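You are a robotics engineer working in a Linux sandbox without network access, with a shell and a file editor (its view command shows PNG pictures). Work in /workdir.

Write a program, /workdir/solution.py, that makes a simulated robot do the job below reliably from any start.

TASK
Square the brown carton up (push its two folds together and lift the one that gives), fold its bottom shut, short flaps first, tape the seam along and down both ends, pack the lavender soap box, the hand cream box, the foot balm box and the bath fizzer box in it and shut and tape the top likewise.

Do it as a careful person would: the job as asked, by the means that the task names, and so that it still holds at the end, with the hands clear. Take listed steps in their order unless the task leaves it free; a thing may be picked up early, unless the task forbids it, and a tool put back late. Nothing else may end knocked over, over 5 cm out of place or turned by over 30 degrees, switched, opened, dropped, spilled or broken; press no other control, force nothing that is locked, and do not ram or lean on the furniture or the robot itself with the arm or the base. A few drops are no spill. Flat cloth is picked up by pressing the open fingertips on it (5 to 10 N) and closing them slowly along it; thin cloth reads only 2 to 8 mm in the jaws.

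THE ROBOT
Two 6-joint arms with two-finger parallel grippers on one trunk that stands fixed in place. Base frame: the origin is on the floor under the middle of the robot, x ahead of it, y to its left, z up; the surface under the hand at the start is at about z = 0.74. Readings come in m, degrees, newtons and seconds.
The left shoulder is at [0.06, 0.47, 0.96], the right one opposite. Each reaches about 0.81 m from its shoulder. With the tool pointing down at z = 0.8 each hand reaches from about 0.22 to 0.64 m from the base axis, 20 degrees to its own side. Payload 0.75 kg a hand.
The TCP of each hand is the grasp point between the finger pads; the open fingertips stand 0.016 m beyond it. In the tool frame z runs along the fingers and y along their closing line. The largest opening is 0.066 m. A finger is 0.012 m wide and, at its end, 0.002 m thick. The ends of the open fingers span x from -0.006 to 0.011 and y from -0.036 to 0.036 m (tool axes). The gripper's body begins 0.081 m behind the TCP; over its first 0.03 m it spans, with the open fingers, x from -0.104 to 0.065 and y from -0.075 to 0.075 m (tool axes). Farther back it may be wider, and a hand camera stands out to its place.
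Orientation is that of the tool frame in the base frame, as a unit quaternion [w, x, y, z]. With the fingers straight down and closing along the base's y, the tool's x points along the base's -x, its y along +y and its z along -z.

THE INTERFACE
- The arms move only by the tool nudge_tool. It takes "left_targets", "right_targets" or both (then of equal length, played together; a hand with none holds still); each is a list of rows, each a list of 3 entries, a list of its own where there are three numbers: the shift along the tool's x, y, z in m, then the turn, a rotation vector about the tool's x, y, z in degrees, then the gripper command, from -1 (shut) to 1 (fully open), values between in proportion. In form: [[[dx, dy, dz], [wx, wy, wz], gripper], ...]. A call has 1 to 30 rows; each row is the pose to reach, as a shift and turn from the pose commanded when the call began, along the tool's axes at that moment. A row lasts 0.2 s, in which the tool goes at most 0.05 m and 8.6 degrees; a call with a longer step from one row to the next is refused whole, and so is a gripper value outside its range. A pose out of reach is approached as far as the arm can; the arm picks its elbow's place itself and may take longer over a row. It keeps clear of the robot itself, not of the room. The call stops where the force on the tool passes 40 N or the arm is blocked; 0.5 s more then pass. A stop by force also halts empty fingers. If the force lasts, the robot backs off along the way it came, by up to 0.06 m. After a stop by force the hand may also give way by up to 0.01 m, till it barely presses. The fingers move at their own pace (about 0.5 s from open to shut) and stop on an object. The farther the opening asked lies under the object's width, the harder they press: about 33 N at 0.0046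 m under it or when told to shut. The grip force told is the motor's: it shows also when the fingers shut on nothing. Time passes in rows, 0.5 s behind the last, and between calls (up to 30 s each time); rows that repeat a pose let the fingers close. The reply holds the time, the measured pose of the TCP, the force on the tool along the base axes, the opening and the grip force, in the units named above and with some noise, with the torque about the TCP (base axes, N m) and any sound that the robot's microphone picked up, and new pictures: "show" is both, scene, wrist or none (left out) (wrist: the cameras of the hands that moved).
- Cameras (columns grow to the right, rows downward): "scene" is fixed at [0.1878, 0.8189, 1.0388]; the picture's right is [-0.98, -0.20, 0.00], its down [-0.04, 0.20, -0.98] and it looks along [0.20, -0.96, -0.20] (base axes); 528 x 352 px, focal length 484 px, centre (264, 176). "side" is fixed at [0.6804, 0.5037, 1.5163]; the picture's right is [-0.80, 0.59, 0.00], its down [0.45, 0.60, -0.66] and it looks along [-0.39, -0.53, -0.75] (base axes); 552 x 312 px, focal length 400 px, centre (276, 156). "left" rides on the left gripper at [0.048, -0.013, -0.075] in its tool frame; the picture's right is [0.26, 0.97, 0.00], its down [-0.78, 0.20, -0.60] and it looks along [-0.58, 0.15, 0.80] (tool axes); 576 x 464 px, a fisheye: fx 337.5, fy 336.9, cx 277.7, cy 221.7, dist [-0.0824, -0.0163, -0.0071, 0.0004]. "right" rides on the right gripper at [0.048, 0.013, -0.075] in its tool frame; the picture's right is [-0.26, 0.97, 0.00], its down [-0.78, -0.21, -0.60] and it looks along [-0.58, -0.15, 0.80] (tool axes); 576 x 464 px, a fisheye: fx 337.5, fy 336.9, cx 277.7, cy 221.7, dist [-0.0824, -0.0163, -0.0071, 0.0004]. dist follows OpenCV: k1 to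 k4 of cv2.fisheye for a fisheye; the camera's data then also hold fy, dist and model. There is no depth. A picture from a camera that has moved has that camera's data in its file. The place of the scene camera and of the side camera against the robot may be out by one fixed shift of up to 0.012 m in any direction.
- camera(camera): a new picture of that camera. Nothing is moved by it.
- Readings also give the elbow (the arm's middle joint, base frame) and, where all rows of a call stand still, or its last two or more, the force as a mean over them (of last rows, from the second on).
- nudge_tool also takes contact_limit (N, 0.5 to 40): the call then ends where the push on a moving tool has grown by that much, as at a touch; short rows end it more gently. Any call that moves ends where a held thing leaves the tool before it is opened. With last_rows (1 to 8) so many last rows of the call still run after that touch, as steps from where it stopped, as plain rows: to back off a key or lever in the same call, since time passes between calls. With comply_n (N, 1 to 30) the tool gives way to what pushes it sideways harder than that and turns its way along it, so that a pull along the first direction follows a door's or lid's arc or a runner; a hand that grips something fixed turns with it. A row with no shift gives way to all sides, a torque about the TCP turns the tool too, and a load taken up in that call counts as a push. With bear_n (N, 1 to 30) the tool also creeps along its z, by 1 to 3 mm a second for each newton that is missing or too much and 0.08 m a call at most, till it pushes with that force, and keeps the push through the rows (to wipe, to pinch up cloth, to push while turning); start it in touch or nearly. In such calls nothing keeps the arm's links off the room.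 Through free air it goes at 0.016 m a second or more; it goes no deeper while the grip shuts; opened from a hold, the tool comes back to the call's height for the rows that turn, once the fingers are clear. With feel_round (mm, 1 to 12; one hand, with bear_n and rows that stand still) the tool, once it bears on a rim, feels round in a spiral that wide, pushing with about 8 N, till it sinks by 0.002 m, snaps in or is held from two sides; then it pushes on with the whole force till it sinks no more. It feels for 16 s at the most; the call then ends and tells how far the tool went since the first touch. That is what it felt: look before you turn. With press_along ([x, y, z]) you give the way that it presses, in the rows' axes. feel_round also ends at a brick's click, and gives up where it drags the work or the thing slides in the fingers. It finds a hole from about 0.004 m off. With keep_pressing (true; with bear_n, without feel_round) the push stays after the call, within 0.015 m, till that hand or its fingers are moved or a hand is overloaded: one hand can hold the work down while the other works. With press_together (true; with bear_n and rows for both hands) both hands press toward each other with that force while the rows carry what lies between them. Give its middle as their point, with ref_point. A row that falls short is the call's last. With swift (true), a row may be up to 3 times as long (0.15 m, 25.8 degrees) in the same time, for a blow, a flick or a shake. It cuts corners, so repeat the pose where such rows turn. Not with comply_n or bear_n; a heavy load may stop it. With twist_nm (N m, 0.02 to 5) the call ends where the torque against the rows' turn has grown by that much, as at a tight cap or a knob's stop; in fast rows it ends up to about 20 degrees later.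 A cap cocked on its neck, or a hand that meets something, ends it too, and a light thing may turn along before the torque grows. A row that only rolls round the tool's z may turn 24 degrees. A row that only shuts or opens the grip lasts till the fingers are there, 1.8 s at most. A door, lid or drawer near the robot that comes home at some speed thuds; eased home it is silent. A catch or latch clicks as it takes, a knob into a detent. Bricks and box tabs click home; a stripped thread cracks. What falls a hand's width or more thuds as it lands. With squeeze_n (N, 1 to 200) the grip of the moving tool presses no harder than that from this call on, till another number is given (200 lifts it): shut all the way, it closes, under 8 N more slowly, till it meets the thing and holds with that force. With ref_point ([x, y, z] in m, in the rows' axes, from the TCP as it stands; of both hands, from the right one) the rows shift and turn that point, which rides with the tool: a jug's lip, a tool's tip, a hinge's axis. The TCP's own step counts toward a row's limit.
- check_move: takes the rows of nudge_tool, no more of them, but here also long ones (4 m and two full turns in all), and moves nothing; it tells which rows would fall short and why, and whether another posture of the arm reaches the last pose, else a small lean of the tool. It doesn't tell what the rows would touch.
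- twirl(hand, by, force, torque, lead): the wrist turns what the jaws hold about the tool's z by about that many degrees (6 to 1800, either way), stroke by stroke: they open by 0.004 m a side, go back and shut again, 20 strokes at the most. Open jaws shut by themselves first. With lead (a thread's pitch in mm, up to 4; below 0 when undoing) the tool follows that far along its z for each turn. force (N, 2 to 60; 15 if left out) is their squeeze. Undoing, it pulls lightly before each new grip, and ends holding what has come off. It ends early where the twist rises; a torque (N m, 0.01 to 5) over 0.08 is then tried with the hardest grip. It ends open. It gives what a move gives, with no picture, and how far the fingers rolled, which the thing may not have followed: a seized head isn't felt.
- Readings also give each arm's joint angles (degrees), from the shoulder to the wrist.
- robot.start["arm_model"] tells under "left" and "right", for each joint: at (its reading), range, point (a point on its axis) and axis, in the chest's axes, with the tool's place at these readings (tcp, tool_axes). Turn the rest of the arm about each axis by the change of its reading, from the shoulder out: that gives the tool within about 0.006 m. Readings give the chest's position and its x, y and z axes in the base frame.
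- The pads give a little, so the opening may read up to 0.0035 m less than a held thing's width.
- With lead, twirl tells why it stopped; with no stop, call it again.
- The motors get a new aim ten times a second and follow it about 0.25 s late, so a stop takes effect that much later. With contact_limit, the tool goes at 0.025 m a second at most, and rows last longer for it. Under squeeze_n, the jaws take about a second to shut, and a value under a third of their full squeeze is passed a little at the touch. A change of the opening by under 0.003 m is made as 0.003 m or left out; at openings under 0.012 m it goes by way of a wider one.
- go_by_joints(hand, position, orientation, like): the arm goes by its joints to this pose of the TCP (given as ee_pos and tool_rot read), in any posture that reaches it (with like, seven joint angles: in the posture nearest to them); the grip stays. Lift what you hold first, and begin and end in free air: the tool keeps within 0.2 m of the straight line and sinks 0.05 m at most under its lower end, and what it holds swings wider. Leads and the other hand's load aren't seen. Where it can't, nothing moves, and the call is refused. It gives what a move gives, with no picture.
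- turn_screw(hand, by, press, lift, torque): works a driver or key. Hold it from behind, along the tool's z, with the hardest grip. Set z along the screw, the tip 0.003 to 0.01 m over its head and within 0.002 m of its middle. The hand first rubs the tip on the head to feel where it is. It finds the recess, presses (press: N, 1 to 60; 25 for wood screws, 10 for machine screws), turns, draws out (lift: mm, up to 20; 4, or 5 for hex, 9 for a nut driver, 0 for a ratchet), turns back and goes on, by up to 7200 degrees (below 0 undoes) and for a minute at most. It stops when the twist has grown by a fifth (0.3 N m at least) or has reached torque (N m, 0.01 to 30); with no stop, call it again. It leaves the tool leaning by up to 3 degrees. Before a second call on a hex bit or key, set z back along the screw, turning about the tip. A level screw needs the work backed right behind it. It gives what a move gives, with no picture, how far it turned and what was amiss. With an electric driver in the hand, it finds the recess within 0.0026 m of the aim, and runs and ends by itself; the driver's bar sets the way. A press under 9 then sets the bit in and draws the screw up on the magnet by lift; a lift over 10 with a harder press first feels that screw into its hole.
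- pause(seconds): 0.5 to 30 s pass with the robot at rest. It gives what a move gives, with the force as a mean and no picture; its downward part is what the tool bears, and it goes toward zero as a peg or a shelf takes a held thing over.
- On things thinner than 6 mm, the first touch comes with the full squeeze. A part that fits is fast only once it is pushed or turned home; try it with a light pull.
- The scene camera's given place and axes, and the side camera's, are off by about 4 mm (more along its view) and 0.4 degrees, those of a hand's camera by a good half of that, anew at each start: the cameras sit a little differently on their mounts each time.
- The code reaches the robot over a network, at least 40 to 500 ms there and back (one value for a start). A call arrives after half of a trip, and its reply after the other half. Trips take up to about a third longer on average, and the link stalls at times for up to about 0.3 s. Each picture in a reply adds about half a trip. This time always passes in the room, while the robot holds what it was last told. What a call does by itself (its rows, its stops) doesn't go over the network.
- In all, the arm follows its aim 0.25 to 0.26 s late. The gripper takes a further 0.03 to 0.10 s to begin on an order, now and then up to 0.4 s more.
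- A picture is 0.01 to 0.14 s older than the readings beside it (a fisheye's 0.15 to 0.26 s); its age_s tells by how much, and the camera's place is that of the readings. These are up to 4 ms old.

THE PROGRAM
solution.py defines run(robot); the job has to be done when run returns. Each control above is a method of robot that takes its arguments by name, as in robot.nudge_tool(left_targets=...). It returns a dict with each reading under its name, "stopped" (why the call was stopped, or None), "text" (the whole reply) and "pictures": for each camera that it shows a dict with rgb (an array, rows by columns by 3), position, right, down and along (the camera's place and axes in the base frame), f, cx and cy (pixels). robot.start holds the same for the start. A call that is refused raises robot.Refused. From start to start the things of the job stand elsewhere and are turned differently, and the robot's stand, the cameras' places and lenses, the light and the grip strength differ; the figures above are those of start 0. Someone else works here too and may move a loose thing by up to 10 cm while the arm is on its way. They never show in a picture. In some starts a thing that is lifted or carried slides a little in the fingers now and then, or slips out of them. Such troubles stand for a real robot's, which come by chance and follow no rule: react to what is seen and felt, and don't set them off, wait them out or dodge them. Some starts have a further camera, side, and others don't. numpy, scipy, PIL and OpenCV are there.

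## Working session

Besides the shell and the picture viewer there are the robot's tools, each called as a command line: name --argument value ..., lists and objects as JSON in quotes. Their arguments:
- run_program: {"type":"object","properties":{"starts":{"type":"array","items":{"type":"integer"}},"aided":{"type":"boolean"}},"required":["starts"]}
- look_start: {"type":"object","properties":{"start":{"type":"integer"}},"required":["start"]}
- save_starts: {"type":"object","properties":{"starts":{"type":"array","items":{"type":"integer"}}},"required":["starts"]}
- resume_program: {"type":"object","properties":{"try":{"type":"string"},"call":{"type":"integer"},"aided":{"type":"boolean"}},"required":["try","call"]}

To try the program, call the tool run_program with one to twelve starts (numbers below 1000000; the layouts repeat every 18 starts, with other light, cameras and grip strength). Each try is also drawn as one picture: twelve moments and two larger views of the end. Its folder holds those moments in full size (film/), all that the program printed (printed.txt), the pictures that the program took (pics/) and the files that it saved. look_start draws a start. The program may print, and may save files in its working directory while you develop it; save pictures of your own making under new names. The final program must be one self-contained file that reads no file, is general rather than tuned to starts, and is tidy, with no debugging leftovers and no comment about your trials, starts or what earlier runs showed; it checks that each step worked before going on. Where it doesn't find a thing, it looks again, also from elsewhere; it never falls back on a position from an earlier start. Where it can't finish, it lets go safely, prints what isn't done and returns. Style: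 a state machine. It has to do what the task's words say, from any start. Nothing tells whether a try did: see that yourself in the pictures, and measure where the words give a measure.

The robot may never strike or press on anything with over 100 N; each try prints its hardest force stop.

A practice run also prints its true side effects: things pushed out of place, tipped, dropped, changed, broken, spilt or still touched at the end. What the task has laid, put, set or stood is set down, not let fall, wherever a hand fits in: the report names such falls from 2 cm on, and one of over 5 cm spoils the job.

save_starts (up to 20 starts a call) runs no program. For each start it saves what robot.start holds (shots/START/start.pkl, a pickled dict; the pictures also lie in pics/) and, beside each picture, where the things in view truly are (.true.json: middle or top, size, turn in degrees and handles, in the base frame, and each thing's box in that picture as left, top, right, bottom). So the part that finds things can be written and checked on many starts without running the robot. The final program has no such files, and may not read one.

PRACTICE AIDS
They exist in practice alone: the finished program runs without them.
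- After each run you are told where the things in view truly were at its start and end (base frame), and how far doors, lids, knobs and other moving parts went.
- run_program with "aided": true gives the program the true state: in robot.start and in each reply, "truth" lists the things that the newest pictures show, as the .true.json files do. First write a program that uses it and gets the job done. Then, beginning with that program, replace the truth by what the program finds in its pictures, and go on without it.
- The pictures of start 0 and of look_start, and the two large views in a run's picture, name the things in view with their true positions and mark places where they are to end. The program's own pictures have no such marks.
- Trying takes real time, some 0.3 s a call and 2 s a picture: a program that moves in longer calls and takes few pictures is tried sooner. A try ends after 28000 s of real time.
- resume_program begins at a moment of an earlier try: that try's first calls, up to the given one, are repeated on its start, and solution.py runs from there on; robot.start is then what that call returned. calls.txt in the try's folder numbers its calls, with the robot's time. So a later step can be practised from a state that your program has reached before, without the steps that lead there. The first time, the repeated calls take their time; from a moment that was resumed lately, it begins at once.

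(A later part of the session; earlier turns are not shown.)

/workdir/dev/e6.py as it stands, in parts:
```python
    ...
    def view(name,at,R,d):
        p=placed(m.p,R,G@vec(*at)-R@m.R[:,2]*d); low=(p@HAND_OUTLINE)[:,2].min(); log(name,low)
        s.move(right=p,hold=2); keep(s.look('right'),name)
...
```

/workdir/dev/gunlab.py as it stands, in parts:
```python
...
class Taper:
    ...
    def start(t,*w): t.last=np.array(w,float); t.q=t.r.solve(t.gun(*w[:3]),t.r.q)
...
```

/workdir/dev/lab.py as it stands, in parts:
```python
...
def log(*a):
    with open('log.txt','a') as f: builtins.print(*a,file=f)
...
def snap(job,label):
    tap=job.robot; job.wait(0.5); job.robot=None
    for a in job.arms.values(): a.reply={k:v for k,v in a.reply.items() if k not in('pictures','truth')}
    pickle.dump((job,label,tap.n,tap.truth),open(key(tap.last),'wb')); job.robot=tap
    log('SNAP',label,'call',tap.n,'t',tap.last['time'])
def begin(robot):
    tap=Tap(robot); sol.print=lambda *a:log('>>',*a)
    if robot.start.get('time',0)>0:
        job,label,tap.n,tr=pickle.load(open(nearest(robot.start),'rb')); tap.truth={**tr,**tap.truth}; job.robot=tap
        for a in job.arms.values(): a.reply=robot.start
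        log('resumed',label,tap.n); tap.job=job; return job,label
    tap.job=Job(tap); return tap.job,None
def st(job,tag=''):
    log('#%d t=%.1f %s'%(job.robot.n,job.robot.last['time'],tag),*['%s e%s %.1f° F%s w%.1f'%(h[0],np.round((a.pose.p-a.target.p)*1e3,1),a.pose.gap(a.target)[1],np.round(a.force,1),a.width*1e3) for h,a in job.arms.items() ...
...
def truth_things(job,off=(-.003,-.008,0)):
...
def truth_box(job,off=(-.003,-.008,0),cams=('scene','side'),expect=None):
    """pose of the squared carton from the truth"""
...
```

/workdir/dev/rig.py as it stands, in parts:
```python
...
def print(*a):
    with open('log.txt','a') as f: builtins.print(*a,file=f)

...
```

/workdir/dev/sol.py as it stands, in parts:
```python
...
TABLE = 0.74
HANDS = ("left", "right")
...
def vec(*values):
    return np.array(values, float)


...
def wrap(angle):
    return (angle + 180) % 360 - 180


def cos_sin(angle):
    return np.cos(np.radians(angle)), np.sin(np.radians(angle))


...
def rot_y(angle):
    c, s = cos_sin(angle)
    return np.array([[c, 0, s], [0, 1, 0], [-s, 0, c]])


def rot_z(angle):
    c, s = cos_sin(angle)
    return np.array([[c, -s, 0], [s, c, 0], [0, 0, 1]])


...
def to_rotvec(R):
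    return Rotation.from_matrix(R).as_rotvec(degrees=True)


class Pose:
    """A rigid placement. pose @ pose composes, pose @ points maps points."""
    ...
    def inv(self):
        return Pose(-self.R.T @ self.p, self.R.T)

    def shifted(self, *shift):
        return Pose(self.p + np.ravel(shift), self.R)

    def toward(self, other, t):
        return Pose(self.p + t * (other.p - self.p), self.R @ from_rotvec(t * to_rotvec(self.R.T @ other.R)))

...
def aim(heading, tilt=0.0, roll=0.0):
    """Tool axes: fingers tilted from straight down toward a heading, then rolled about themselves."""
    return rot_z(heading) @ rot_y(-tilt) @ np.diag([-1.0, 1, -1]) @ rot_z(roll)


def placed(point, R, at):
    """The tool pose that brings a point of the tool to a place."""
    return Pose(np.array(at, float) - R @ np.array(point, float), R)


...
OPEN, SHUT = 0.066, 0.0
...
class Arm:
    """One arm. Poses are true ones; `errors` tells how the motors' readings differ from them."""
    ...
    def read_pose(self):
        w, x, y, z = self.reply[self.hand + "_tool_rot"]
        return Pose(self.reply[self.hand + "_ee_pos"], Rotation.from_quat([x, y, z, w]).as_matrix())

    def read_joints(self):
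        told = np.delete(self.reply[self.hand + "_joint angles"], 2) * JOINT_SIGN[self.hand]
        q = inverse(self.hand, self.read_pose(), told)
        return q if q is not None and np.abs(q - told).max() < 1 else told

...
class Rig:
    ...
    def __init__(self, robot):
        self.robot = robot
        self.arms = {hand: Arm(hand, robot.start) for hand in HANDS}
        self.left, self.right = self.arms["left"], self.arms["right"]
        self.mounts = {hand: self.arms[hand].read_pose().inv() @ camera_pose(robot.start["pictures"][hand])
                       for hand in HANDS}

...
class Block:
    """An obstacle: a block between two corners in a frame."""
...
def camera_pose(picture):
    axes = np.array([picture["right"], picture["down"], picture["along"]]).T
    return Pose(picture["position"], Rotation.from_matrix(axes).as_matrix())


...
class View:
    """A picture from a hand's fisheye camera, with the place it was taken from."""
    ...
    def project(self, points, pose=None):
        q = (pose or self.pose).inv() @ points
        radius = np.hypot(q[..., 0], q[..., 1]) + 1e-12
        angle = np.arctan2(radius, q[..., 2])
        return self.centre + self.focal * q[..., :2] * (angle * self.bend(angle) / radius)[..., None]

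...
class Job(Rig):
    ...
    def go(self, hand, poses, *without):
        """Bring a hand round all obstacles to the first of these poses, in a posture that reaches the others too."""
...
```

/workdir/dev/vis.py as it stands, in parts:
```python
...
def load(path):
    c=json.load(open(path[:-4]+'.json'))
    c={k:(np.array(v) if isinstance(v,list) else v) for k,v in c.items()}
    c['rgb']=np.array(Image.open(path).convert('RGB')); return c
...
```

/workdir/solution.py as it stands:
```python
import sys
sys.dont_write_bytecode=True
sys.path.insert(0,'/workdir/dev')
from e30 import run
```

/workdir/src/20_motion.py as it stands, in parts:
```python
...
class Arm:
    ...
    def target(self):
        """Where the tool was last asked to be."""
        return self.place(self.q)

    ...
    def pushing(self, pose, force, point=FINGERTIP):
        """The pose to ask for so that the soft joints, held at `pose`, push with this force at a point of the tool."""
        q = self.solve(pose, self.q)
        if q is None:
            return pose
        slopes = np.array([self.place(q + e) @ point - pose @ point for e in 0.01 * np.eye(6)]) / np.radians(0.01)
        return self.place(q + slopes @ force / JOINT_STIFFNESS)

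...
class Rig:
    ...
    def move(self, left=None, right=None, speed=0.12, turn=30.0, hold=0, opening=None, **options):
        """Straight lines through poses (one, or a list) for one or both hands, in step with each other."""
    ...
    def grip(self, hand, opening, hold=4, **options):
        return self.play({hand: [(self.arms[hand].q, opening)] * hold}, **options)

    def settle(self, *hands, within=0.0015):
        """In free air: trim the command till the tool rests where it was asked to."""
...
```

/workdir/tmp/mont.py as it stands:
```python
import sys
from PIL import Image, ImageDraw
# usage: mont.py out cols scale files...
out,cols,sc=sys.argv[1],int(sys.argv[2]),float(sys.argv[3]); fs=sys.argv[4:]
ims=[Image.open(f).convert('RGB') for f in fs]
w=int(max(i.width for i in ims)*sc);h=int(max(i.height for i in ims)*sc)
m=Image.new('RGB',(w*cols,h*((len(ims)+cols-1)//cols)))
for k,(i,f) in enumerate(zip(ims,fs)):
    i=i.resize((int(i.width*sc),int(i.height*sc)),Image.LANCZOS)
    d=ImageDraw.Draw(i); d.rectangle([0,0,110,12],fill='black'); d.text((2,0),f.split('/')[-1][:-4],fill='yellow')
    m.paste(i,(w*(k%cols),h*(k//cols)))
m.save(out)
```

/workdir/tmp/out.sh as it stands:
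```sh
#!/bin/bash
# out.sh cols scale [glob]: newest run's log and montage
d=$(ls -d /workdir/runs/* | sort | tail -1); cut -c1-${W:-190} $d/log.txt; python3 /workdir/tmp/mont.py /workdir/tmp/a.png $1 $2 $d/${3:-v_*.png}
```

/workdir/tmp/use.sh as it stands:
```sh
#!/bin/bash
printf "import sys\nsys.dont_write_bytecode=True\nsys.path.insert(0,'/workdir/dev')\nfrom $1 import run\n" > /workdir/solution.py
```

```bash
cd /workdir/dev && for f in e7 e20 e21 gunlab e22 e24 e25 e28; do echo "#### $f"; cat $f.py; done
```

```text
#### e7
from lab import *
ROLLER=vec(.1415,-.0505,.029)
def gun_at(at,heading,alpha):
    t=vec(*cos_sin(heading),0); n=vec(0,0,-1); W=np.array([t,n,np.cross(t,n)]).T   # travel, into surface, left
    return placed(ROLLER,W@rot_z(90-alpha),at)
def gtruth(s,hold,tag=''):
    pic(s,'side',tag); t=s.robot.truth['tape gun']; G=s.right.pose@hold.inv()
    log('   gun',tag,'fresh' if 'tape gun' in s.robot.fresh else 'STALE',t,'\n      expected handle',G@vec(-.094,-.018,.029)+(.003,.008,0),'centre',G@vec(0,0,.029)+(.003,.008,0))
def run(robot):
    s,label=begin(robot); G=on_table(.47-.003,-.43-.008,0)
    hold=placed(vec(0.003,0,-.009),aim(0,0),vec(-.058,-.018,.029))   # tool in gun frame
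    log('low',(hold@np.array([[.01,0,.016],[-.002,0,.016]]))[:,2])
    T=G@hold
    s.move(right=T@Pose((0,0,-.08))); s.settle('right'); pic(s,'right')
    s.move(right=T,speed=.05); s.settle('right'); st(s,'at handle'); pic(s,'right')
    s.grip('right',SHUT,6); st(s,'gripped'); pic(s,'right'); gtruth(s,hold,'gripped')
    s.move(right=T.shifted(0,0,.1),speed=.05,hold=2); st(s,'lifted'); gtruth(s,hold,'lifted'); pic(s,'right')
    s.move(right=T.shifted(-.03,0.05,.28))
    P=lambda x,y,z,a:gun_at(vec(x,y,TABLE+z),90,a)@hold
    s.swing('right',[s.right.solve(P(.42,-.25,.1,-29),s.right.q)]); s.wait(); st(s,'upright'); log(s.right.q); gtruth(s,hold,'upright'); pic(s,'right')
    s.move(left=placed(FINGERTIP,aim(-75,60),vec(.40,.02,.86)),hold=2); pic(s,'left')
    s.hold=hold; snap(s,'held')
#### e20
from lab import *
from e15 import upframe
from e7 import gun_at, ROLLER
def run(robot):
    s,label=begin(robot); hold=s.hold; r=s.right
    U=Pose((.366,-.047-.006,.9115),rot_z(-178.9)); tip=hold.inv()@ROLLER; r.trim=np.zeros(6)
    def P(x,z,psi,fx=0,fz=0):
        p=gun_at(U@vec(x,0,z),U.yaw,psi)@hold
        return r.pushing(r.pushing(p,vec(0,0,3.5),hold.inv()@vec(.02,0,.029)),U.R@vec(fx,0,fz),tip)
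    def S(tag,cams=('scene',)):
        st(s,tag); log('     roller',1e3*(U.inv()@(r.pose@tip))); carton(s,cams,tag); log('    ',[n for n in s.robot.fresh if 'carton' not in n and 'box' not in n])
    s.move(right=P(-.13,-.04,0),speed=.03,hold=1); S('near')
    s.move(right=P(-.1155,-.04,0,4),speed=.02,hold=2); S('touch')
    s.move(right=P(-.1155,0,0,4),speed=.02); S('up')
    s.move(right=[P(-.1035-.012*cos_sin(a)[0],.0035+.012*cos_sin(a)[1],-a/9,4*cos_sin(a)[0],-6*cos_sin(a)[1]) for a in (0,30,60,90)],speed=.015); S('edge')
    s.move(right=P(-.03,.0155,-12,0,-6),speed=.03); S('top',('scene','left','right'))
    snap(s,'half')
    s.move(right=P(-.03,.05,-12),speed=.03); S('lift',('scene','side','left'))
#### e21
from lab import *
from e7 import gun_at, ROLLER
def look_at(s,hand,eye,at,*without):
    """camera at eye looking at a point, any roll that is reachable"""
    m=s.mounts[hand]; z=unit(vec(*at)-eye); arm=s.arms[hand]; sp=s.space(hand,*without); best=[]
    for roll in range(0,360,15):
        x=unit(np.cross(z,(0,0,1))); R=np.array([x,np.cross(z,x),z]).T@rot_z(roll); p=Pose(eye,R)@m.inv(); q=best_posture(arm,[p])
        if q is not None and sp.room(q)>.012: best.append((np.abs(q-arm.q).sum(),p))
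    s.go(hand,min(best,key=lambda b:b[0])[1],*without); s.wait()
def run(robot):
    s,label=begin(robot); hold=s.hold; r=s.right
    U=Pose((.365,-.047-.003,.9115),rot_z(-178.9)); tip=hold.inv()@ROLLER
    def P(x,z,psi,fx=0,fz=0):
        p=gun_at(U@vec(x,0,z),U.yaw,psi)@hold
        return r.pushing(r.pushing(p,vec(0,0,3.5),hold.inv()@vec(.02,0,.029)),U.R@vec(fx,0,fz),tip)
    def S(tag,cams=('scene',)):
        st(s,tag); log('     roller',1e3*(U.inv()@(r.pose@tip)),r.q); carton(s,cams,tag)
    s.move(left=s.left.target.shifted(0,.01,.09),speed=.05); s.move(left=s.left.target.shifted(0,.14,.03)); S('free')
    s.things['carton']=[Block(U,(-.104,-.074,-.17),(.104,.074,.004))]
    look_at(s,'left',vec(.56,.13,.95),(.47,-.05,.89)); pic(s,'left')
    L=lambda z,f=0:s.left.pushing(placed(FINGERTIP,aim(-90,45,0),U@vec(0,-.058,.007+z)),vec(0,0,-f))
    s.grip('left',SHUT,1); s.go('left',[L(.04),L(0)]); s.move(left=L(0,12),speed=.04,hold=1)
    s.move(right=P(.04,.0155,-8,0,-4),speed=.03); S('mid')
    s.move(right=P(.10,.0155,-8,0,-4),speed=.03); S('end',('scene','side'))
    snap(s,'end')
#### gunlab
from lab import *
from e7 import gun_at, ROLLER
class Taper:
    def __init__(t,s,U): t.s=s; t.U=U; t.r=s.right; t.hold=s.hold; t.tip=s.hold.inv()@ROLLER; t.com=s.hold.inv()@vec(.02,0,.029); t.last=None; t.q=None
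    def gun(t,x,z,psi): return gun_at(t.U@vec(x,0,z),t.U.yaw,psi)@t.hold
    def loaded(t,q,fx,fz):
        r=t.r; p=r.place(q); out=q.copy()
        for f,pt in ((vec(0,0,3.5),t.com),(t.U.R@vec(fx,0,fz),t.tip)):
            out=out+np.array([r.place(q+e)@pt-p@pt for e in .01*np.eye(6)])/np.radians(.01)@f/JOINT_STIFFNESS
        return out
    def start(t,*w): t.last=np.array(w,float); t.q=t.r.solve(t.gun(*w[:3]),t.r.q)
    def run(t,*ways,speed=.025,turn=12,hold=1,**k):
        r=t.r; track=[]
        for w in ways:
            w=np.array(w,float); d=np.abs(w-t.last); n=int(np.ceil(max(np.hypot(*d[:2])/speed/.2,d[2]/turn/.2,1)))
            for i in range(n):
                u=t.last+(w-t.last)*(i+1)/n; want=t.gun(*u[:3]); q0=t.q
                def res(q):
                    p=r.place(q); return np.r_[(p@t.tip-want@t.tip)/.0003,to_rotvec(want.R.T@p.R)/3,(q-q0)/vec(30,30,30,2.5,30,30)]
                t.q=least_squares(res,q0).x; track.append((t.loaded(t.q,*u[3:]),r.opening))
            t.last=w
        return t.s.play({'right':track+track[-1:]*hold},**k)
    def S(t,tag,cams=('scene',)):
        s=t.s; st(s,tag); g=t.U.inv()@t.r.pose@t.hold.inv(); log('     roller',1e3*(g@ROLLER),'psi %.0f'%np.degrees(np.arctan2(g.R[0,0],-g.R[2,0])),'axis',g.R[:,2],np.round(t.q)); carton(s,cams,tag)
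#### e22
from gunlab import *
from e21 import look_at
def run(robot):
    s,label=begin(robot); U=Pose((.365,-.047-.003,.9115),rot_z(-178.9)); t=Taper(s,U); t.start(.1,.0155,-8,0,-4)
    t.run((.105,.0155,-52,0,-3)); t.S('leaned')
    t.run((.122,.012,-58,0,-3),(.124,-.005,-62,-2,-1),(.118,-.025,-65,-3,0)); t.S('over')
    t.run((.1155,-.06,-65,-4,-1)); t.S('down',('scene','side')); snap(s,'down')
    t.run((.1155,-.06,-45,-4,0)); t.S('45')
    t.run((.122,-.06,-28,-4,0)); t.S('28')
    t.run((.128,-.06,-10,-4,0)); t.S('10')
    t.run((.17,-.06,-10,0,0)); t.S('away',('scene','side'))
#### e24
from gunlab import *
from e21 import look_at
def run(robot):
    s,label=begin(robot); U=Pose((.365,-.047-.003,.9115),rot_z(-178.9)); t=Taper(s,U); t.start(.1,.0155,-8,0,-4)
    L=lambda x,y,z,f=0:s.left.pushing(placed(FINGERTIP,aim(-90,45,0),U@vec(x,y,.007+z)),vec(0,0,-f))
    s.move(left=[L(0,-.058,.02),L(-.02,0,.02)],speed=.06); s.move(left=L(-.02,0,0,20),speed=.04,hold=1); st(s,'held')
    t.run((.128,.0155,-8,2,-3)); t.S('edge')
    t.run((.128,.012,-52,0,0),(.128,.005,-72,0,0)); t.S('leaned')
    for x,z,psi,fx,fz in ((.126,-.024,-72,0,-1),(.1155,-.024,-72,-8,-1),(.1155,-.04,-72,-8,-2),(.1155,-.06,-72,-8,-2)):
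        t.run((x,z,psi,fx,fz),speed=.02); t.S('x%dz%d'%(x*1e3,z*1e3))
    snap(s,'down')
    for psi in (-62,-54,-46):
        t.run((.1155,-.06,psi,-5,0),hold=0); log(psi)
    t.run((.15,-.06,-46,0,0)); t.S('off'); t.run((.17,.09,-55,0,0),speed=.06); s.move(right=s.right.target.shifted(0.03,-.08,0))
    s.move(left=s.left.target.shifted(0,.03,.12),opening=OPEN); truth_box(s); snap(s,'taped')
    look_at(s,'left',vec(.17,.08,1.0),(.265,-.05,.89)); pic(s,'left')
#### e25
from gunlab import *
from e21 import look_at
def run(robot):
    s,label=begin(robot); U=Pose((.365,-.047-.003,.9115),rot_z(-178.9)); t=Taper(s,U); t.start(.1155,-.045,-74,-5,-2)
    t.run((.1155,0,-78,0,0),(.13,0,-80,0,0),(.13,-.005,-82,0,0)); t.S('a')
    for k,(x,z,psi,fx,fz) in enumerate(((.1155,-.005,-82,-5,0),(.1155,.005,-82,-5,0),(.1155,.013,-82,-5,0),(.1155,-.005,-82,-5,0),(.1155,-.025,-80,-5,-1),(.1155,-.04,-78,-5,-2))):
        t.run((x,z,psi,fx,fz),speed=.015); t.S('k%d'%k)
    snap(s,'down')
    t.run((.135,-.04,-76,0,0)); t.S('off')
#### e28
from lab import *
import e27
def squeeze_pose(arm,box,side,tilt,gap,f):
    R=np.array([(0,0,-1),(side,0,0),(0,-side,0)],float).T
    R[:,1]=np.cross(R[:,2],R[:,0])
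    tip=vec(.004+.006*np.clip(-tilt/10,-1,1),0,.016)
    return arm.pushing(box@placed(tip,R@rot_y(tilt),vec(0,side*(.0735+gap),.004)),-side*f*box.R[:,1])
def run(robot):
    s,label=begin(robot); truth_things(s); s.robot.verbose=False
    if label!='flip':
        del s.things['tape gun']
        box=truth_box(s,expect=Pose((.353,-.047,.861),rot_z(180)@rot_x(180))); s.things['carton']=[Block(box,(-.104,-.074,-.054),(.104,.074,.121))]
        G=on_table(.47-.003,-.43-.008,0); grasp,hold=e27.gun_hold(); T=G@grasp
        s.go('right',[T.shifted(0,0,.14),T]); s.settle('right'); s.move(right=T,speed=.05,hold=1); st(s,'down'); s.grip('right',OPEN,3); s.right.load=np.zeros((0,3))
        s.move(right=T.shifted(0,0,.1)); pic(s,'side'); log(s.robot.truth['tape gun']); s.box=box; snap(s,'flip')
    box=s.box; s.things['carton']=[Block(box,(-.104,-.074,-.054),(.104,.074,.121))]
    corners=np.array([(x,0,z) for x in (-.1035,.1035) for z in (-.054,.121)])
    def turned(a,lift,sense):
        R=box.R@rot_y(sense*a); return Pose((*box.p[:2],TABLE-(corners@R.T)[:,2].min()+lift),R)
    side={h:np.sign(box.R[1,1])*k for h,k in zip(HANDS,(1,-1))}
    def hand(h,a,lift,sense,gap=0,f=0): return squeeze_pose(s.arms[h],turned(a,lift,sense),side[h],-30*cos_sin(a)[0],gap,f)
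    angles=range(0,181,10)
    for sense in (1,-1):
        ok=[best_posture(s.arms[h],[hand(h,a,.015,sense) for a in angles]) for h in HANDS]; log(sense,ok,hand('left',0,0,sense).R[:,2])
        if all(q is not None for q in ok): break
    for h in HANDS: s.go(h,[hand(h,0,0,sense,.03)]+[hand(h,a,.015,sense) for a in angles])
    s.settle(*HANDS); F=8
    def both(way,**k): s.move(*[[hand(h,*w[:2],sense,*w[2:]) for w in way] for h in HANDS],**k)
    both([(0,0,0,0),(0,0,0,F)],speed=.03,hold=1); st(s,'squeezed')
    for part in (angles[:1],angles[1:5],angles[5:10],angles[10:14],angles[14:]):
        both([(a,.02,0,F) for a in part],speed=.08,turn=25); st(s); b=turned(part[-1],.02,sense); t=truth_box(s,cams=('scene',),expect=b)
        log('    off',(b.inv()@t).p*1e3,to_rotvec((b.inv()@t).R))
    both([(180,-.002,0,F)],speed=.04,hold=1); st(s,'down'); both([(180,0,.04,0)],speed=.05); s.box=truth_box(s,expect=turned(180,0,sense)); snap(s,'pack')
```

View /workdir/start0/pics/000_side.png

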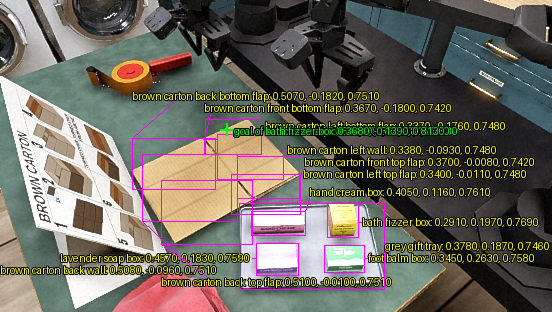

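```bash
cd /workdir && cat > dev/e31.py <<'E'
from lab import *
TIP=vec(-.002,0,.016)
def run(robot):
    s,label=begin(robot); truth_things(s); s.robot.verbose=False
    box=s.box; s.things['carton']=[Block(box,(-.104,-.074,-.054),(.104,.074,.121))]
    corners=np.array([(x,0,z) for x in (-.1035,.1035) for z in (-.054,.121)])
    Z0=-.008; sense=1 if (box.R@rot_y(90))[0,2]<0 else -1
    axis=box@vec(0,0,Z0); side=np.sign(box.R[1,1])
    def turned(a,lift):
        R=box.R@rot_y(sense*a); p=axis-R@vec(0,0,Z0); return Pose((*p[:2],TABLE-(corners@R.T)[:,2].min()+lift),R)
    n=side*box.R[:,1]; head=np.degrees(np.arctan2(-n[1],-n[0]))
    def hand(h,a,lift,gap=0,f=0):
        b=turned(a,lift)
        if h=='left': return s.left.pushing(placed(TIP,aim(head,42,0),b@vec(0,side*(.0735+gap),Z0)),-f*n,TIP)
        R=np.array([(0,0,-1),(0,0,0),(0,side,0)],float).T; R[:,1]=np.cross(R[:,2],R[:,0])
        return s.right.pushing(b@placed(TIP,R@rot_y(np.interp(a,(0,60,180),(5,5,35))),vec(0,-side*(.0735+gap),Z0)),f*n,TIP)
    angles=range(0,181,10)
    log([hand('right',a,0).R[:,2] for a in (0,90,180)])
    s.grip('left',SHUT,1); s.grip('right',OPEN,1)
    for h in HANDS: s.go(h,[hand(h,0,0,.03)]+[hand(h,a,.015) for a in angles]); log(s.arms[h].q)
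    s.settle(*HANDS); F=8
    def both(way,**k): s.move(*[[hand(h,*w) for w in way] for h in HANDS],**k)
    both([(0,0,0,0),(0,0,0,F)],speed=.03,hold=1); st(s,'squeezed')
    for part in (angles[:1],angles[1:5],angles[5:10],angles[10:14],angles[14:]):
        both([(a,.02,0,F) for a in part],speed=.08,turn=25); st(s); b=turned(part[-1],.02); t=truth_box(s,cams=('scene',),expect=b)
        log('    off',(b.inv()@t).p*1e3,to_rotvec((b.inv()@t).R),s.right.q)
    both([(180,-.002,0,F)],speed=.04,hold=1); st(s,'down'); both([(180,0,.04,0)],speed=.05); s.box=truth_box(s,expect=turned(180,0)); snap(s,'pack')
E
tmp/use.sh e31; python3 dev/fake.py e31 624.4; cut -c1-170 /tmp/fake/log.txt | head -8
```

```text
dry run ok, 37 s
resumed flip 323
[array([-0.003,  0.996,  0.089]), array([0.214, 0.977, 0.002]), array([ 0.   ,  0.82 , -0.572])]
[-42.629  18.893 111.295 -60.802  34.242  94.717]
[  19.853   43.155  120.365  -69.698  -89.418 -164.757]
#331 t=644.4 squeezed l e[ 1.1 -2.4  5. ] 0.6° F[ 1.4 -2.  -1.2] w0.0 r e[0.2 0.3 0.4] 0.2° F[-0.5  0.1 -3. ] w66.0
#332 t=645.5  l e[ 0.3 -2.2 10.9] 1.2° F[ 1.4 -2.  -1.2] w0.0 r e[-0.8 -0.2  4.8] 0.3° F[-0.5  0.1 -3. ] w66.0
    off [0. 0. 0.] [0. 0. 0.] [  26.556   40.052  118.912  -65.432  -86.328 -161.408]
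#333 t=648.0  l e[-0.2 -1.5 10.6] 1.1° F[ 1.4 -2.  -1.2] w0.0 r e[-1.1 -0.5  4.4] 0.2° F[-0.5  0.1 -3. ] w66.0
```

resume_program --try "043_start1" --call 323 --aided true

```text
start 1: the program ran to its end; ended at 672 s after 25 calls; force stops 1, the hardest at 40 N; side effects: none; picture: runs/046_start1/film.png
truly, at the start (base frame, m): brown carton middle [0.446, -0.038, 0.742], turned -105.0 degrees; lavender soap box middle [0.355, 0.338, 0.759], turned -62.0 degrees; brown carton inside top [0.403, -0.027, 0.813], turned -105.0 degrees; hand cream box middle [0.432, 0.373, 0.761], turned -62.0 degrees; foot balm box middle [0.416, 0.214, 0.758], turned -62.0 degrees; bath fizzer box middle [0.494, 0.247, 0.769], turned -62.0 degrees; brown carton left bottom flap middle [0.374, 0.012, 0.748], turned to 0.0 degrees (shut 90.0, open 0.0); brown carton front bottom flap middle [0.362, -0.016, 0.742], turned to 0.0 degrees (shut 90.0, open 0.0); brown carton left wall middle [0.454, -0.009, 0.748], turned to 2.0 degrees (shut 90.0, open 0.0); brown carton back bottom flap middle [0.327, -0.152, 0.751], turned to 0.0 degrees (shut 90.0, open 0.0); brown carton back wall middle [0.41, -0.174, 0.751], turned to 178.0 degrees (shut 90.0, open 0.0); brown carton right bottom flap middle [0.323, -0.182, 0.744], turned to -0.0 degrees (shut 90.0, open 0.0); brown carton left top flap middle [0.533, -0.03, 0.748], turned to 0.0 degrees (shut 90.0, open 0.0); brown carton front top flap middle [0.529, -0.06, 0.742], turned to 0.0 degrees (shut 90.0, open 0.0); brown carton right wall middle [0.402, -0.203, 0.744], turned to 2.0 degrees (shut 90.0, open 0.0); brown carton back top flap middle [0.494, -0.196, 0.751], turned to 0.0 degrees (shut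 90.0, open 0.0)
truly, at the end (base frame, m): brown carton middle [0.419, 0.029, 0.792], turned -1.0 degrees; lavender soap box middle [0.355, 0.338, 0.759], turned -62.0 degrees; hand cream box middle [0.432, 0.373, 0.761], turned -62.0 degrees; foot balm box middle [0.416, 0.214, 0.758], turned -62.0 degrees; bath fizzer box middle [0.494, 0.247, 0.769], turned -62.0 degrees; brown carton back wall middle [0.418, -0.115, 0.792], turned to 91.1 degrees (shut 90.0, open 0.0); brown carton front top flap middle [0.419, 0.028, 0.879], turned to 1.5 degrees (shut 90.0, open 0.0); brown carton back top flap middle [0.418, -0.114, 0.879], turned to 1.5 degrees (shut 90.0, open 0.0); brown carton back bottom flap middle [0.419, -0.079, 0.742], turned to 90.6 degrees (shut 90.0, open 0.0); brown carton front bottom flap middle [0.418, -0.007, 0.742], turned to 90.8 degrees (shut 90.0, open 0.0); brown carton left wall middle [0.317, -0.041, 0.792], turned to 88.9 degrees (shut 90.0, open 0.0); brown carton left bottom flap middle [0.352, -0.041, 0.751], turned to 99.2 degrees (shut 90.0, open 0.0); brown carton left top flap middle [0.317, -0.041, 0.875], turned to 0.2 degrees (shut 90.0, open 0.0); brown carton right bottom flap middle [0.485, -0.045, 0.749], turned to 95.8 degrees (shut 90.0, open 0.0); brown carton right wall middle [0.52, -0.045, 0.792], turned to 88.9 degrees (shut 90.0, open 0.0); brown carton right top flap middle [0.52, -0.045, 0.875], turned to -0.2 degrees (shut 90.0, open 0.0)
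truly, parts that move: brown carton left bottom flap turns from 90 (shut) to 0 (open) degrees: 0 at the start, 0 to 102.1 on the way, 99.2 at the end; brown carton front bottom flap turns from 90 (shut) to 0 (open) degrees: 0 at the start, 0 to 91 on the way, 90.8 at the end; brown carton left wall turns from 90 (shut) to 0 (open) degrees: 2 at the start, 2 to 88.9 on the way, 88.9 at the end; brown carton back bottom flap turns from 90 (shut) to 0 (open) degrees: 0 at the start, 0 to 90.6 on the way, 90.6 at the end; brown carton back wall turns from 90 (shut) to 0 (open) degrees: 178 at the start, 91.1 to 178 on the way, 91.1 at the end; brown carton right bottom flap turns from 90 (shut) to 0 (open) degrees: -0 at the start, -0 to 98.5 on the way, 95.8 at the end; brown carton left top flap turns from 90 (shut) to 0 (open) degrees: 0 at the start, 0 to 0.2 on the way, 0.2 at the end; brown carton front top flap turns from 90 (shut) to 0 (open) degrees: 0 at the start, 0 to 1.7 on the way, 1.5 at the end
```

```bash
cd /workdir && W=170 tmp/out.sh 3 0.7
```

```text
resumed flip 323
[array([-0.003,  0.996,  0.089]), array([0.214, 0.977, 0.002]), array([ 0.   ,  0.82 , -0.572])]
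[-42.629  18.893 111.295 -60.802  34.242  94.717]
[  19.853   43.155  120.365  -69.698  -89.418 -164.757]
#333 t=648.4 squeezed l e[13.2 10.5 -1.3] 1.2° F[-2.7 14.   2.6] w0.0 r e[  9.8 -12.9  -1.7] 2.5° F[ -2.9 -10.8   2.3] w65.8
#334 t=649.7  l e[11.2 10.9 -6.9] 1.7° F[ 0.9  6.1 -3.2] w0.0 r e[ 10.4 -12.5  -6.1] 2.7° F[ 2.3 -5.  -6.8] w65.8
   box#335 [ 0.358 -0.041  0.876] yaw 179.8 up [ 0.007 -0.014 -1.   ] rms 1.1 bbf=90 btf=0 bw=91 fbf=91 ftf=1 lbf=102 lw=88 rbf=98 rtf=0 rw=88
    off [-1.891 -2.463  5.883] [0.877 0.678 0.304] [  26.556   40.052  118.912  -65.432  -86.328 -161.408]
#336 t=652.9  l e[11.3 10.2 -7.3] 1.7° F[ 0.2  7.  -3. ] w0.0 r e[  9.1 -12.8  -6. ] 2.3° F[ 2.8 -6.  -5.3] w65.8
   box#337 [ 0.351 -0.042  0.911] yaw 179.4 up [ 0.645 -0.015 -0.764] rms 1.0 bbf=90 btf=0 bw=91 fbf=91 ftf=1 lbf=101 lw=88 rbf=98 rtf=0 rw=88
    off [-4.992 -2.849  6.692] [0.735 0.437 0.598] [  27.32    32.005  122.981  -62.553  -82.139 -118.326]
#338 t=656.9  l e[12.8  8.5  1.4] 0.9° F[0.6 8.4 2.1] w0.0 r e[ 12.4 -15.6  -1.9] 3.0° F[ 0.8 -8.3  0.6] w65.8
   box#339 [ 0.349 -0.044  0.858] yaw 118.4 up [ 1.    -0.014 -0.007] rms 1.0 bbf=90 btf=0 bw=91 fbf=90 ftf=1 lbf=101 ltf=0 lw=88 rbf=97 rtf=0 rw=88
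    off [-5.853 -4.812 -0.664] [ 0.223 -0.178  0.887] [ 30.702  39.429 126.715 -50.213 -81.398 -80.009]
#340 t=660.6  l e[12.4  7.5 -1.7] 0.8° F[0.5 7.2 0.7] w0.0 r e[  8. -17. -10.] 3.1° F[ 1.2 -6.5 -6. ] w65.8
   box#341 [ 0.344 -0.045  0.862] yaw 2.1 up [ 0.765 -0.016  0.644] rms 1.0 bbf=90 btf=0 bw=91 fbf=90 ftf=1 lbf=101 ltf=0 lw=88 rbf=96 rtf=0 rw=88
    off [-13.816  -5.884  -2.825] [0.003 0.316 1.347] [ 34.146  27.275 131.481 -46.55  -61.049 -37.19 ]
#342 t=664.9  l e[23.7  5.3 28.3] 3.5° F[-8.8 24.3 28.8] w0.0 r e[  7.8 -20.6  -7.4] 3.2° F[ -4.2 -11.7   2.5] w65.8
   box#343 [ 0.414 -0.048  0.792] yaw -0.4 up [-0.  0.  1.] rms 1.0 bbf=90 btf=1 bw=91 fbf=90 ftf=1 lbf=99 ltf=0 lw=88 rbf=95 rtf=0 rw=88
    off [ 57.202  -8.652 -22.35 ] [-0.089  0.248 -0.575] [ 31.949  31.434 117.216 -84.617 -45.981  38.128]
#344 t=666.7 down l e[-0.2 -3.2 -2.8] 0.7° F[ 1.5 -1.3 -0.6] w0.0 r e[-4.8 -5.  -4. ] 0.8° F[ 0.7  1.5 -3.7] w65.8
   box#347 [ 0.416 -0.051  0.792] yaw -0.9 up [-0.  0.  1.] rms 0.9 bbf=90 btf=1 bw=91 fbf=90 ftf=1 lbf=99 ltf=0 lw=88 rbf=95 rtf=0 rw=88
SNAP pack call 348 t 671.4
```

View /workdir/tmp/a.png

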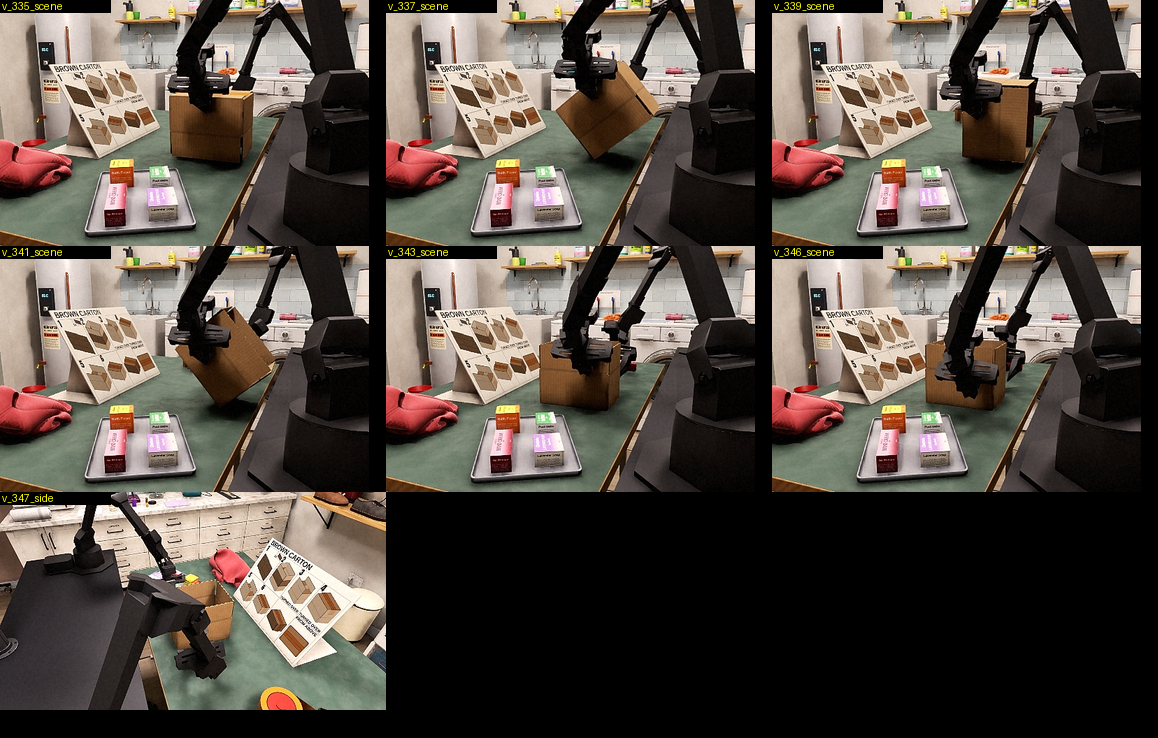

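```bash
cd /workdir
ls shots/1 shots/1/pics; python3 - <<'E'
import json,glob
t=json.load(open(glob.glob('/workdir/shots/1/pics/*side.true.json')[0]))
t=t if isinstance(t,list) else t.get('things',t)
for x in t:
    if 'brown' not in x['name']: print(x)
E
```

```text
shots/1:
pics
start.pkl

shots/1/pics:
000_left.json
000_left.png
000_left.true.json
000_right.json
000_right.png
000_right.true.json
000_scene.json
000_scene.png
000_scene.true.json
000_side.json
000_side.png
000_side.true.json
{'name': 'lavender soap box', 'centre': [0.355, 0.338, 0.759], 'size': [0.082, 0.054, 0.03], 'yaw': -62.0, 'tilt': 0, 'foot_top_z': [0.744, 0.774], 'box': [218, 115, 240, 136]}
{'name': 'hand cream box', 'centre': [0.432, 0.373, 0.761], 'size': [0.115, 0.036, 0.034], 'yaw': -62.0, 'tilt': 0, 'foot_top_z': [0.744, 0.778], 'box': [231, 106, 260, 127]}
{'name': 'foot balm box', 'centre': [0.416, 0.214, 0.758], 'size': [0.072, 0.044, 0.028], 'yaw': -62.0, 'tilt': 0, 'foot_top_z': [0.744, 0.772], 'box': [241, 131, 266, 152]}
{'name': 'bath fizzer box', 'centre': [0.494, 0.247, 0.769], 'size': [0.052, 0.052, 0.05], 'yaw': -62.0, 'tilt': 0, 'foot_top_z': [0.744, 0.794], 'box': [262, 117, 284, 141]}
```

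```bash
cd /workdir && cat > tmp/plan.py <<'E'
import sys,pickle,json,glob; sys.path.insert(0,'dev'); sys.dont_write_bytecode=True
from sol import *
from PIL import Image
tiles=[]; S=.004
xs=np.arange(.85,.1,-S); ys=np.arange(.7,-.75,-S); Y,X=np.meshgrid(ys,xs); G=np.stack([X,Y,np.full_like(X,.742)],-1)
for k in range(18):
    st=pickle.load(open(f'shots/{k}/start.pkl','rb')); img=np.zeros(X.shape+(3,),np.uint8); best=np.zeros(X.shape)
    for c,p in st['pictures'].items():
        P=camera_pose(p); q=P.inv()@G; rgb=np.asarray(p['rgb'])
        if c in HANDS:
            a=Arm(c,st); v=View(p,c,a.read_joints(),a.read_pose().inv()@P,np.zeros(15)); uv=v.project(G).astype(np.float32); ok=cv2.remap(v.clear,uv[...,0],uv[...,1],0)>0
        else:
            uv=(q[...,:2]/q[...,2:]*p['f']+(p['cx'],p['cy'])).astype(np.float32); ok=(q[...,2]>0)&(uv[...,0]>0)&(uv[...,0]<rgb.shape[1]-1)&(uv[...,1]>0)&(uv[...,1]<rgb.shape[0]-1)
        s=cv2.remap(rgb,uv[...,0],uv[...,1],1); d=np.linalg.norm(G-P.p,axis=-1); w=ok*(P.p[2]-.74)/d**2*np.where(s.max(-1)<60,.2,1)
        img[w>best]=s[w>best]; best=np.maximum(best,w)
    px=lambda x,y:(int((.7-y)/S),int((.85-x)/S))
    for y in (-.4,0,.4): cv2.line(img,px(.1,y),px(.85,y),(255,255,255),1)
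    for x in (.2,.4,.6): cv2.line(img,px(x,.7),px(x,.66),(255,255,0),1); cv2.line(img,px(x,-.7),px(x,-.75),(255,255,0),1); cv2.line(img,px(x,.02),px(x,-.02),(255,255,0),1)
    cv2.putText(img,str(k),(4,18),0,.7,(255,255,0),2); tiles.append(img)
    T={}
    for f in glob.glob(f'shots/{k}/pics/*.true.json'):
        t=json.load(open(f)); T.update({x['name']:x for x in (t if isinstance(t,list) else t.get('things',t))})
    o=[]
    for n in ('brown carton inside','grey gift tray','tape gun'):
        m=[x for nn,x in T.items() if n.split()[-1] in nn.split() and ('inside' in nn)==('inside' in n)]
        o.append('%s %s'%(n.split()[-1],[(np.round(x.get('centre',x.get('top'))[:2],2).tolist(),int(x['yaw'])) for x in m]))
    print(k,*o,[(np.round(x['centre'][:2],2).tolist(),int(x['yaw'])) for n,x in T.items() if 'leaflet' in n],'side' in st['pictures'])
Image.fromarray(np.vstack([np.hstack(tiles[i:i+3]) for i in range(0,18,3)])).save('tmp/a.png')
E
python3 tmp/plan.py
```

```text
0 inside [([0.37, -0.14], -1)] tray [([0.38, 0.19], 146)] gun [] [] True
1 inside [([0.4, -0.03], -105)] tray [] gun [] [] True
2 inside [([0.25, -0.22], -79)] tray [([0.38, 0.14], -113)] gun [([0.38, -0.6], 16)] [([0.68, -0.31], -89)] True
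3 inside [([0.43, -0.11], -103)] tray [([0.39, 0.19], -85)] gun [] [] True
4 inside [([0.37, -0.12], -78)] tray [([0.49, 0.24], 6)] gun [] [] True
5 inside [([0.41, -0.22], -113)] tray [([0.44, 0.09], 37)] gun [] [] True
6 inside [([0.32, -0.12], -118)] tray [([0.39, 0.24], 172)] gun [] [] True
7 inside [([0.36, -0.12], -107)] tray [([0.41, 0.24], -19)] gun [] [([0.73, -0.15], -99)] True
8 inside [([0.46, -0.24], -73)] tray [([0.53, 0.16], 156)] gun [] [] True
9 inside [([0.3, -0.22], -80)] tray [([0.38, 0.08], 102)] gun [([0.45, -0.53], 6)] [] True
10 inside [([0.32, -0.15], -75)] tray [([0.45, 0.12], 14)] gun [] [] True
11 inside [([0.46, -0.06], -143)] tray [([0.44, 0.25], 29)] gun [] [] True
12 inside [([0.4, -0.13], -71)] tray [([0.4, 0.2], 19)] gun [] [] True
13 inside [([0.37, -0.17], -105)] tray [([0.38, 0.15], 140)] gun [] [([0.66, -0.19], -90)] True
14 inside [([0.32, -0.2], -107)] tray [([0.48, 0.14], 95)] gun [] [] True
15 inside [([0.36, -0.11], -85)] tray [([0.48, 0.31], 88)] gun [] [] True
16 inside [([0.33, -0.17], -87)] tray [([0.38, 0.17], -112)] gun [] [] True
17 inside [([0.39, -0.15], -118)] tray [([0.38, 0.1], 159)] gun [] [] True
```

View /workdir/tmp/a.png

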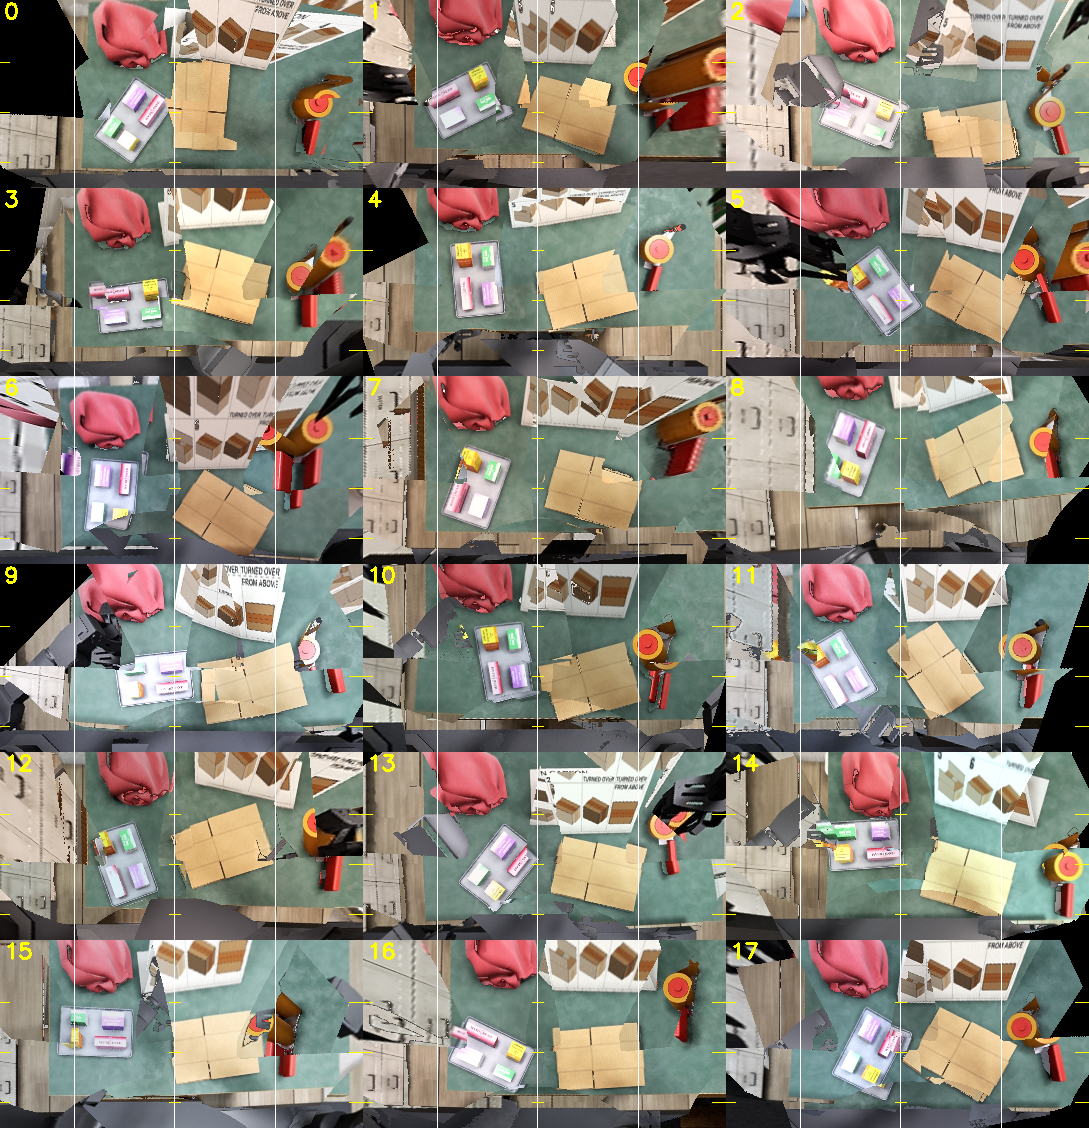

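```bash
cd /workdir
cat > dev/e32.py <<'E'
from lab import *
TIP=vec(-.002,0,.016)
def rim_of(box,yaw_near=180):
    yaw=box.yaw if abs(wrap(box.yaw-yaw_near))<90 else box.yaw+180
    return Pose((*box.p[:2],.8445),rot_z(yaw))
def solid(U): return [Block(U,(-.104,-.074,-.2),(.104,.074,.071))]
def run(robot):
    s,label=begin(robot); truth_things(s); s.robot.verbose=False
    U=rim_of(s.box); s.things['carton']=solid(U)
    s.move(left=[s.left.target.shifted(0,.02,.1),s.left.target.shifted(0,.1,.2)],right=s.right.target.shifted(0,-.02,.1),opening=.04)
    hold=Pose((0,.0717,.06),aim(180,15,0)); G=Pose((.335,-.03,.8445),rot_z(180))
    way=[U.toward(G,t).shifted(0,0,.008*(0<t<1)) for t in np.linspace(0,1,5)]
    s.go('right',[U@hold@Pose((0,0,-.05))]+[b@hold for b in way]); s.settle('right')
    s.move(right=U@hold,speed=.05); s.grip('right',SHUT,4); s.move(right=[b@hold for b in way],speed=.08,hold=1)
    s.grip('right',.04,3); s.move(right=s.right.target@Pose((0,0,-.06)),speed=.06); U=rim_of(truth_box(s,expect=G)); s.things['carton']=solid(U)
    def spread(h,th,r=.05,off=0.,f=0):
        sd=-1 if h=='left' else 1; c,sn=cos_sin(th)
        n=vec(0,sd*c,-sn)
        return s.arms[h].pushing(placed(TIP+(.012*np.clip((th-90)/30,0,1),0,0),aim(U.yaw-sd*90,15,180),U@(vec(0,sd*(.07+r*sn),r*c)-(.001+off)*n)),f*U.R@n)
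    def both(way,**k): s.move(*[[spread(h,*w) for w in way] for h in HANDS],**k)
    s.move(right=s.right.target.shifted(0,-.1,.03),opening=OPEN); s.grip('left',OPEN,1)
    for h in HANDS: s.go(h,[spread(h,0,.105,.012),spread(h,0),spread(h,90),spread(h,150)]); log(h,s.arms[h].q)
    s.settle(*HANDS)
    def T(tag): st(s,tag); truth_box(s,cams=('side',),expect=U)
    both([(0,.05,.012)],speed=.04); T('in')
    both([(t,.05,0,t/30) for t in (10,30,50,70,90)],speed=.05); T('90')
    both([(t,.05,0,4) for t in (105,120)],speed=.05); T('120')
    both([(t,.05,0,0) for t in (100,80,60,40)],speed=.06); T('back')
    both([(t,.05,0,4) for t in (60,80,100,120,135,150)],speed=.05); T('150')
    both([(t,.05,0,0) for t in (130,110,90,70,50)],speed=.06); s.move(*[s.arms[h].target.shifted(0,0,.08) for h in HANDS]); 
    s.box=truth_box(s,expect=U); snap(s,'boxes')
E
tmp/use.sh e32; python3 dev/fake.py e32 671.4; cut -c1-170 /tmp/fake/log.txt | head -4
```

```text
dry run ok, 51 s
resumed pack 348
left [ -56.137   23.107   76.815   -8.962   67.781 -143.637]
right [ 48.535  17.875  85.704  10.859  65.462 134.963]
#364 t=708.0 in l e[-0.4  0.2 -2.1] 0.2° F[0.3 0.1 2.7] w66.0 r e[-0.1 -1.7 -2.3] 0.2° F[ 1.1  1.5 -0.7] w66.0
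```

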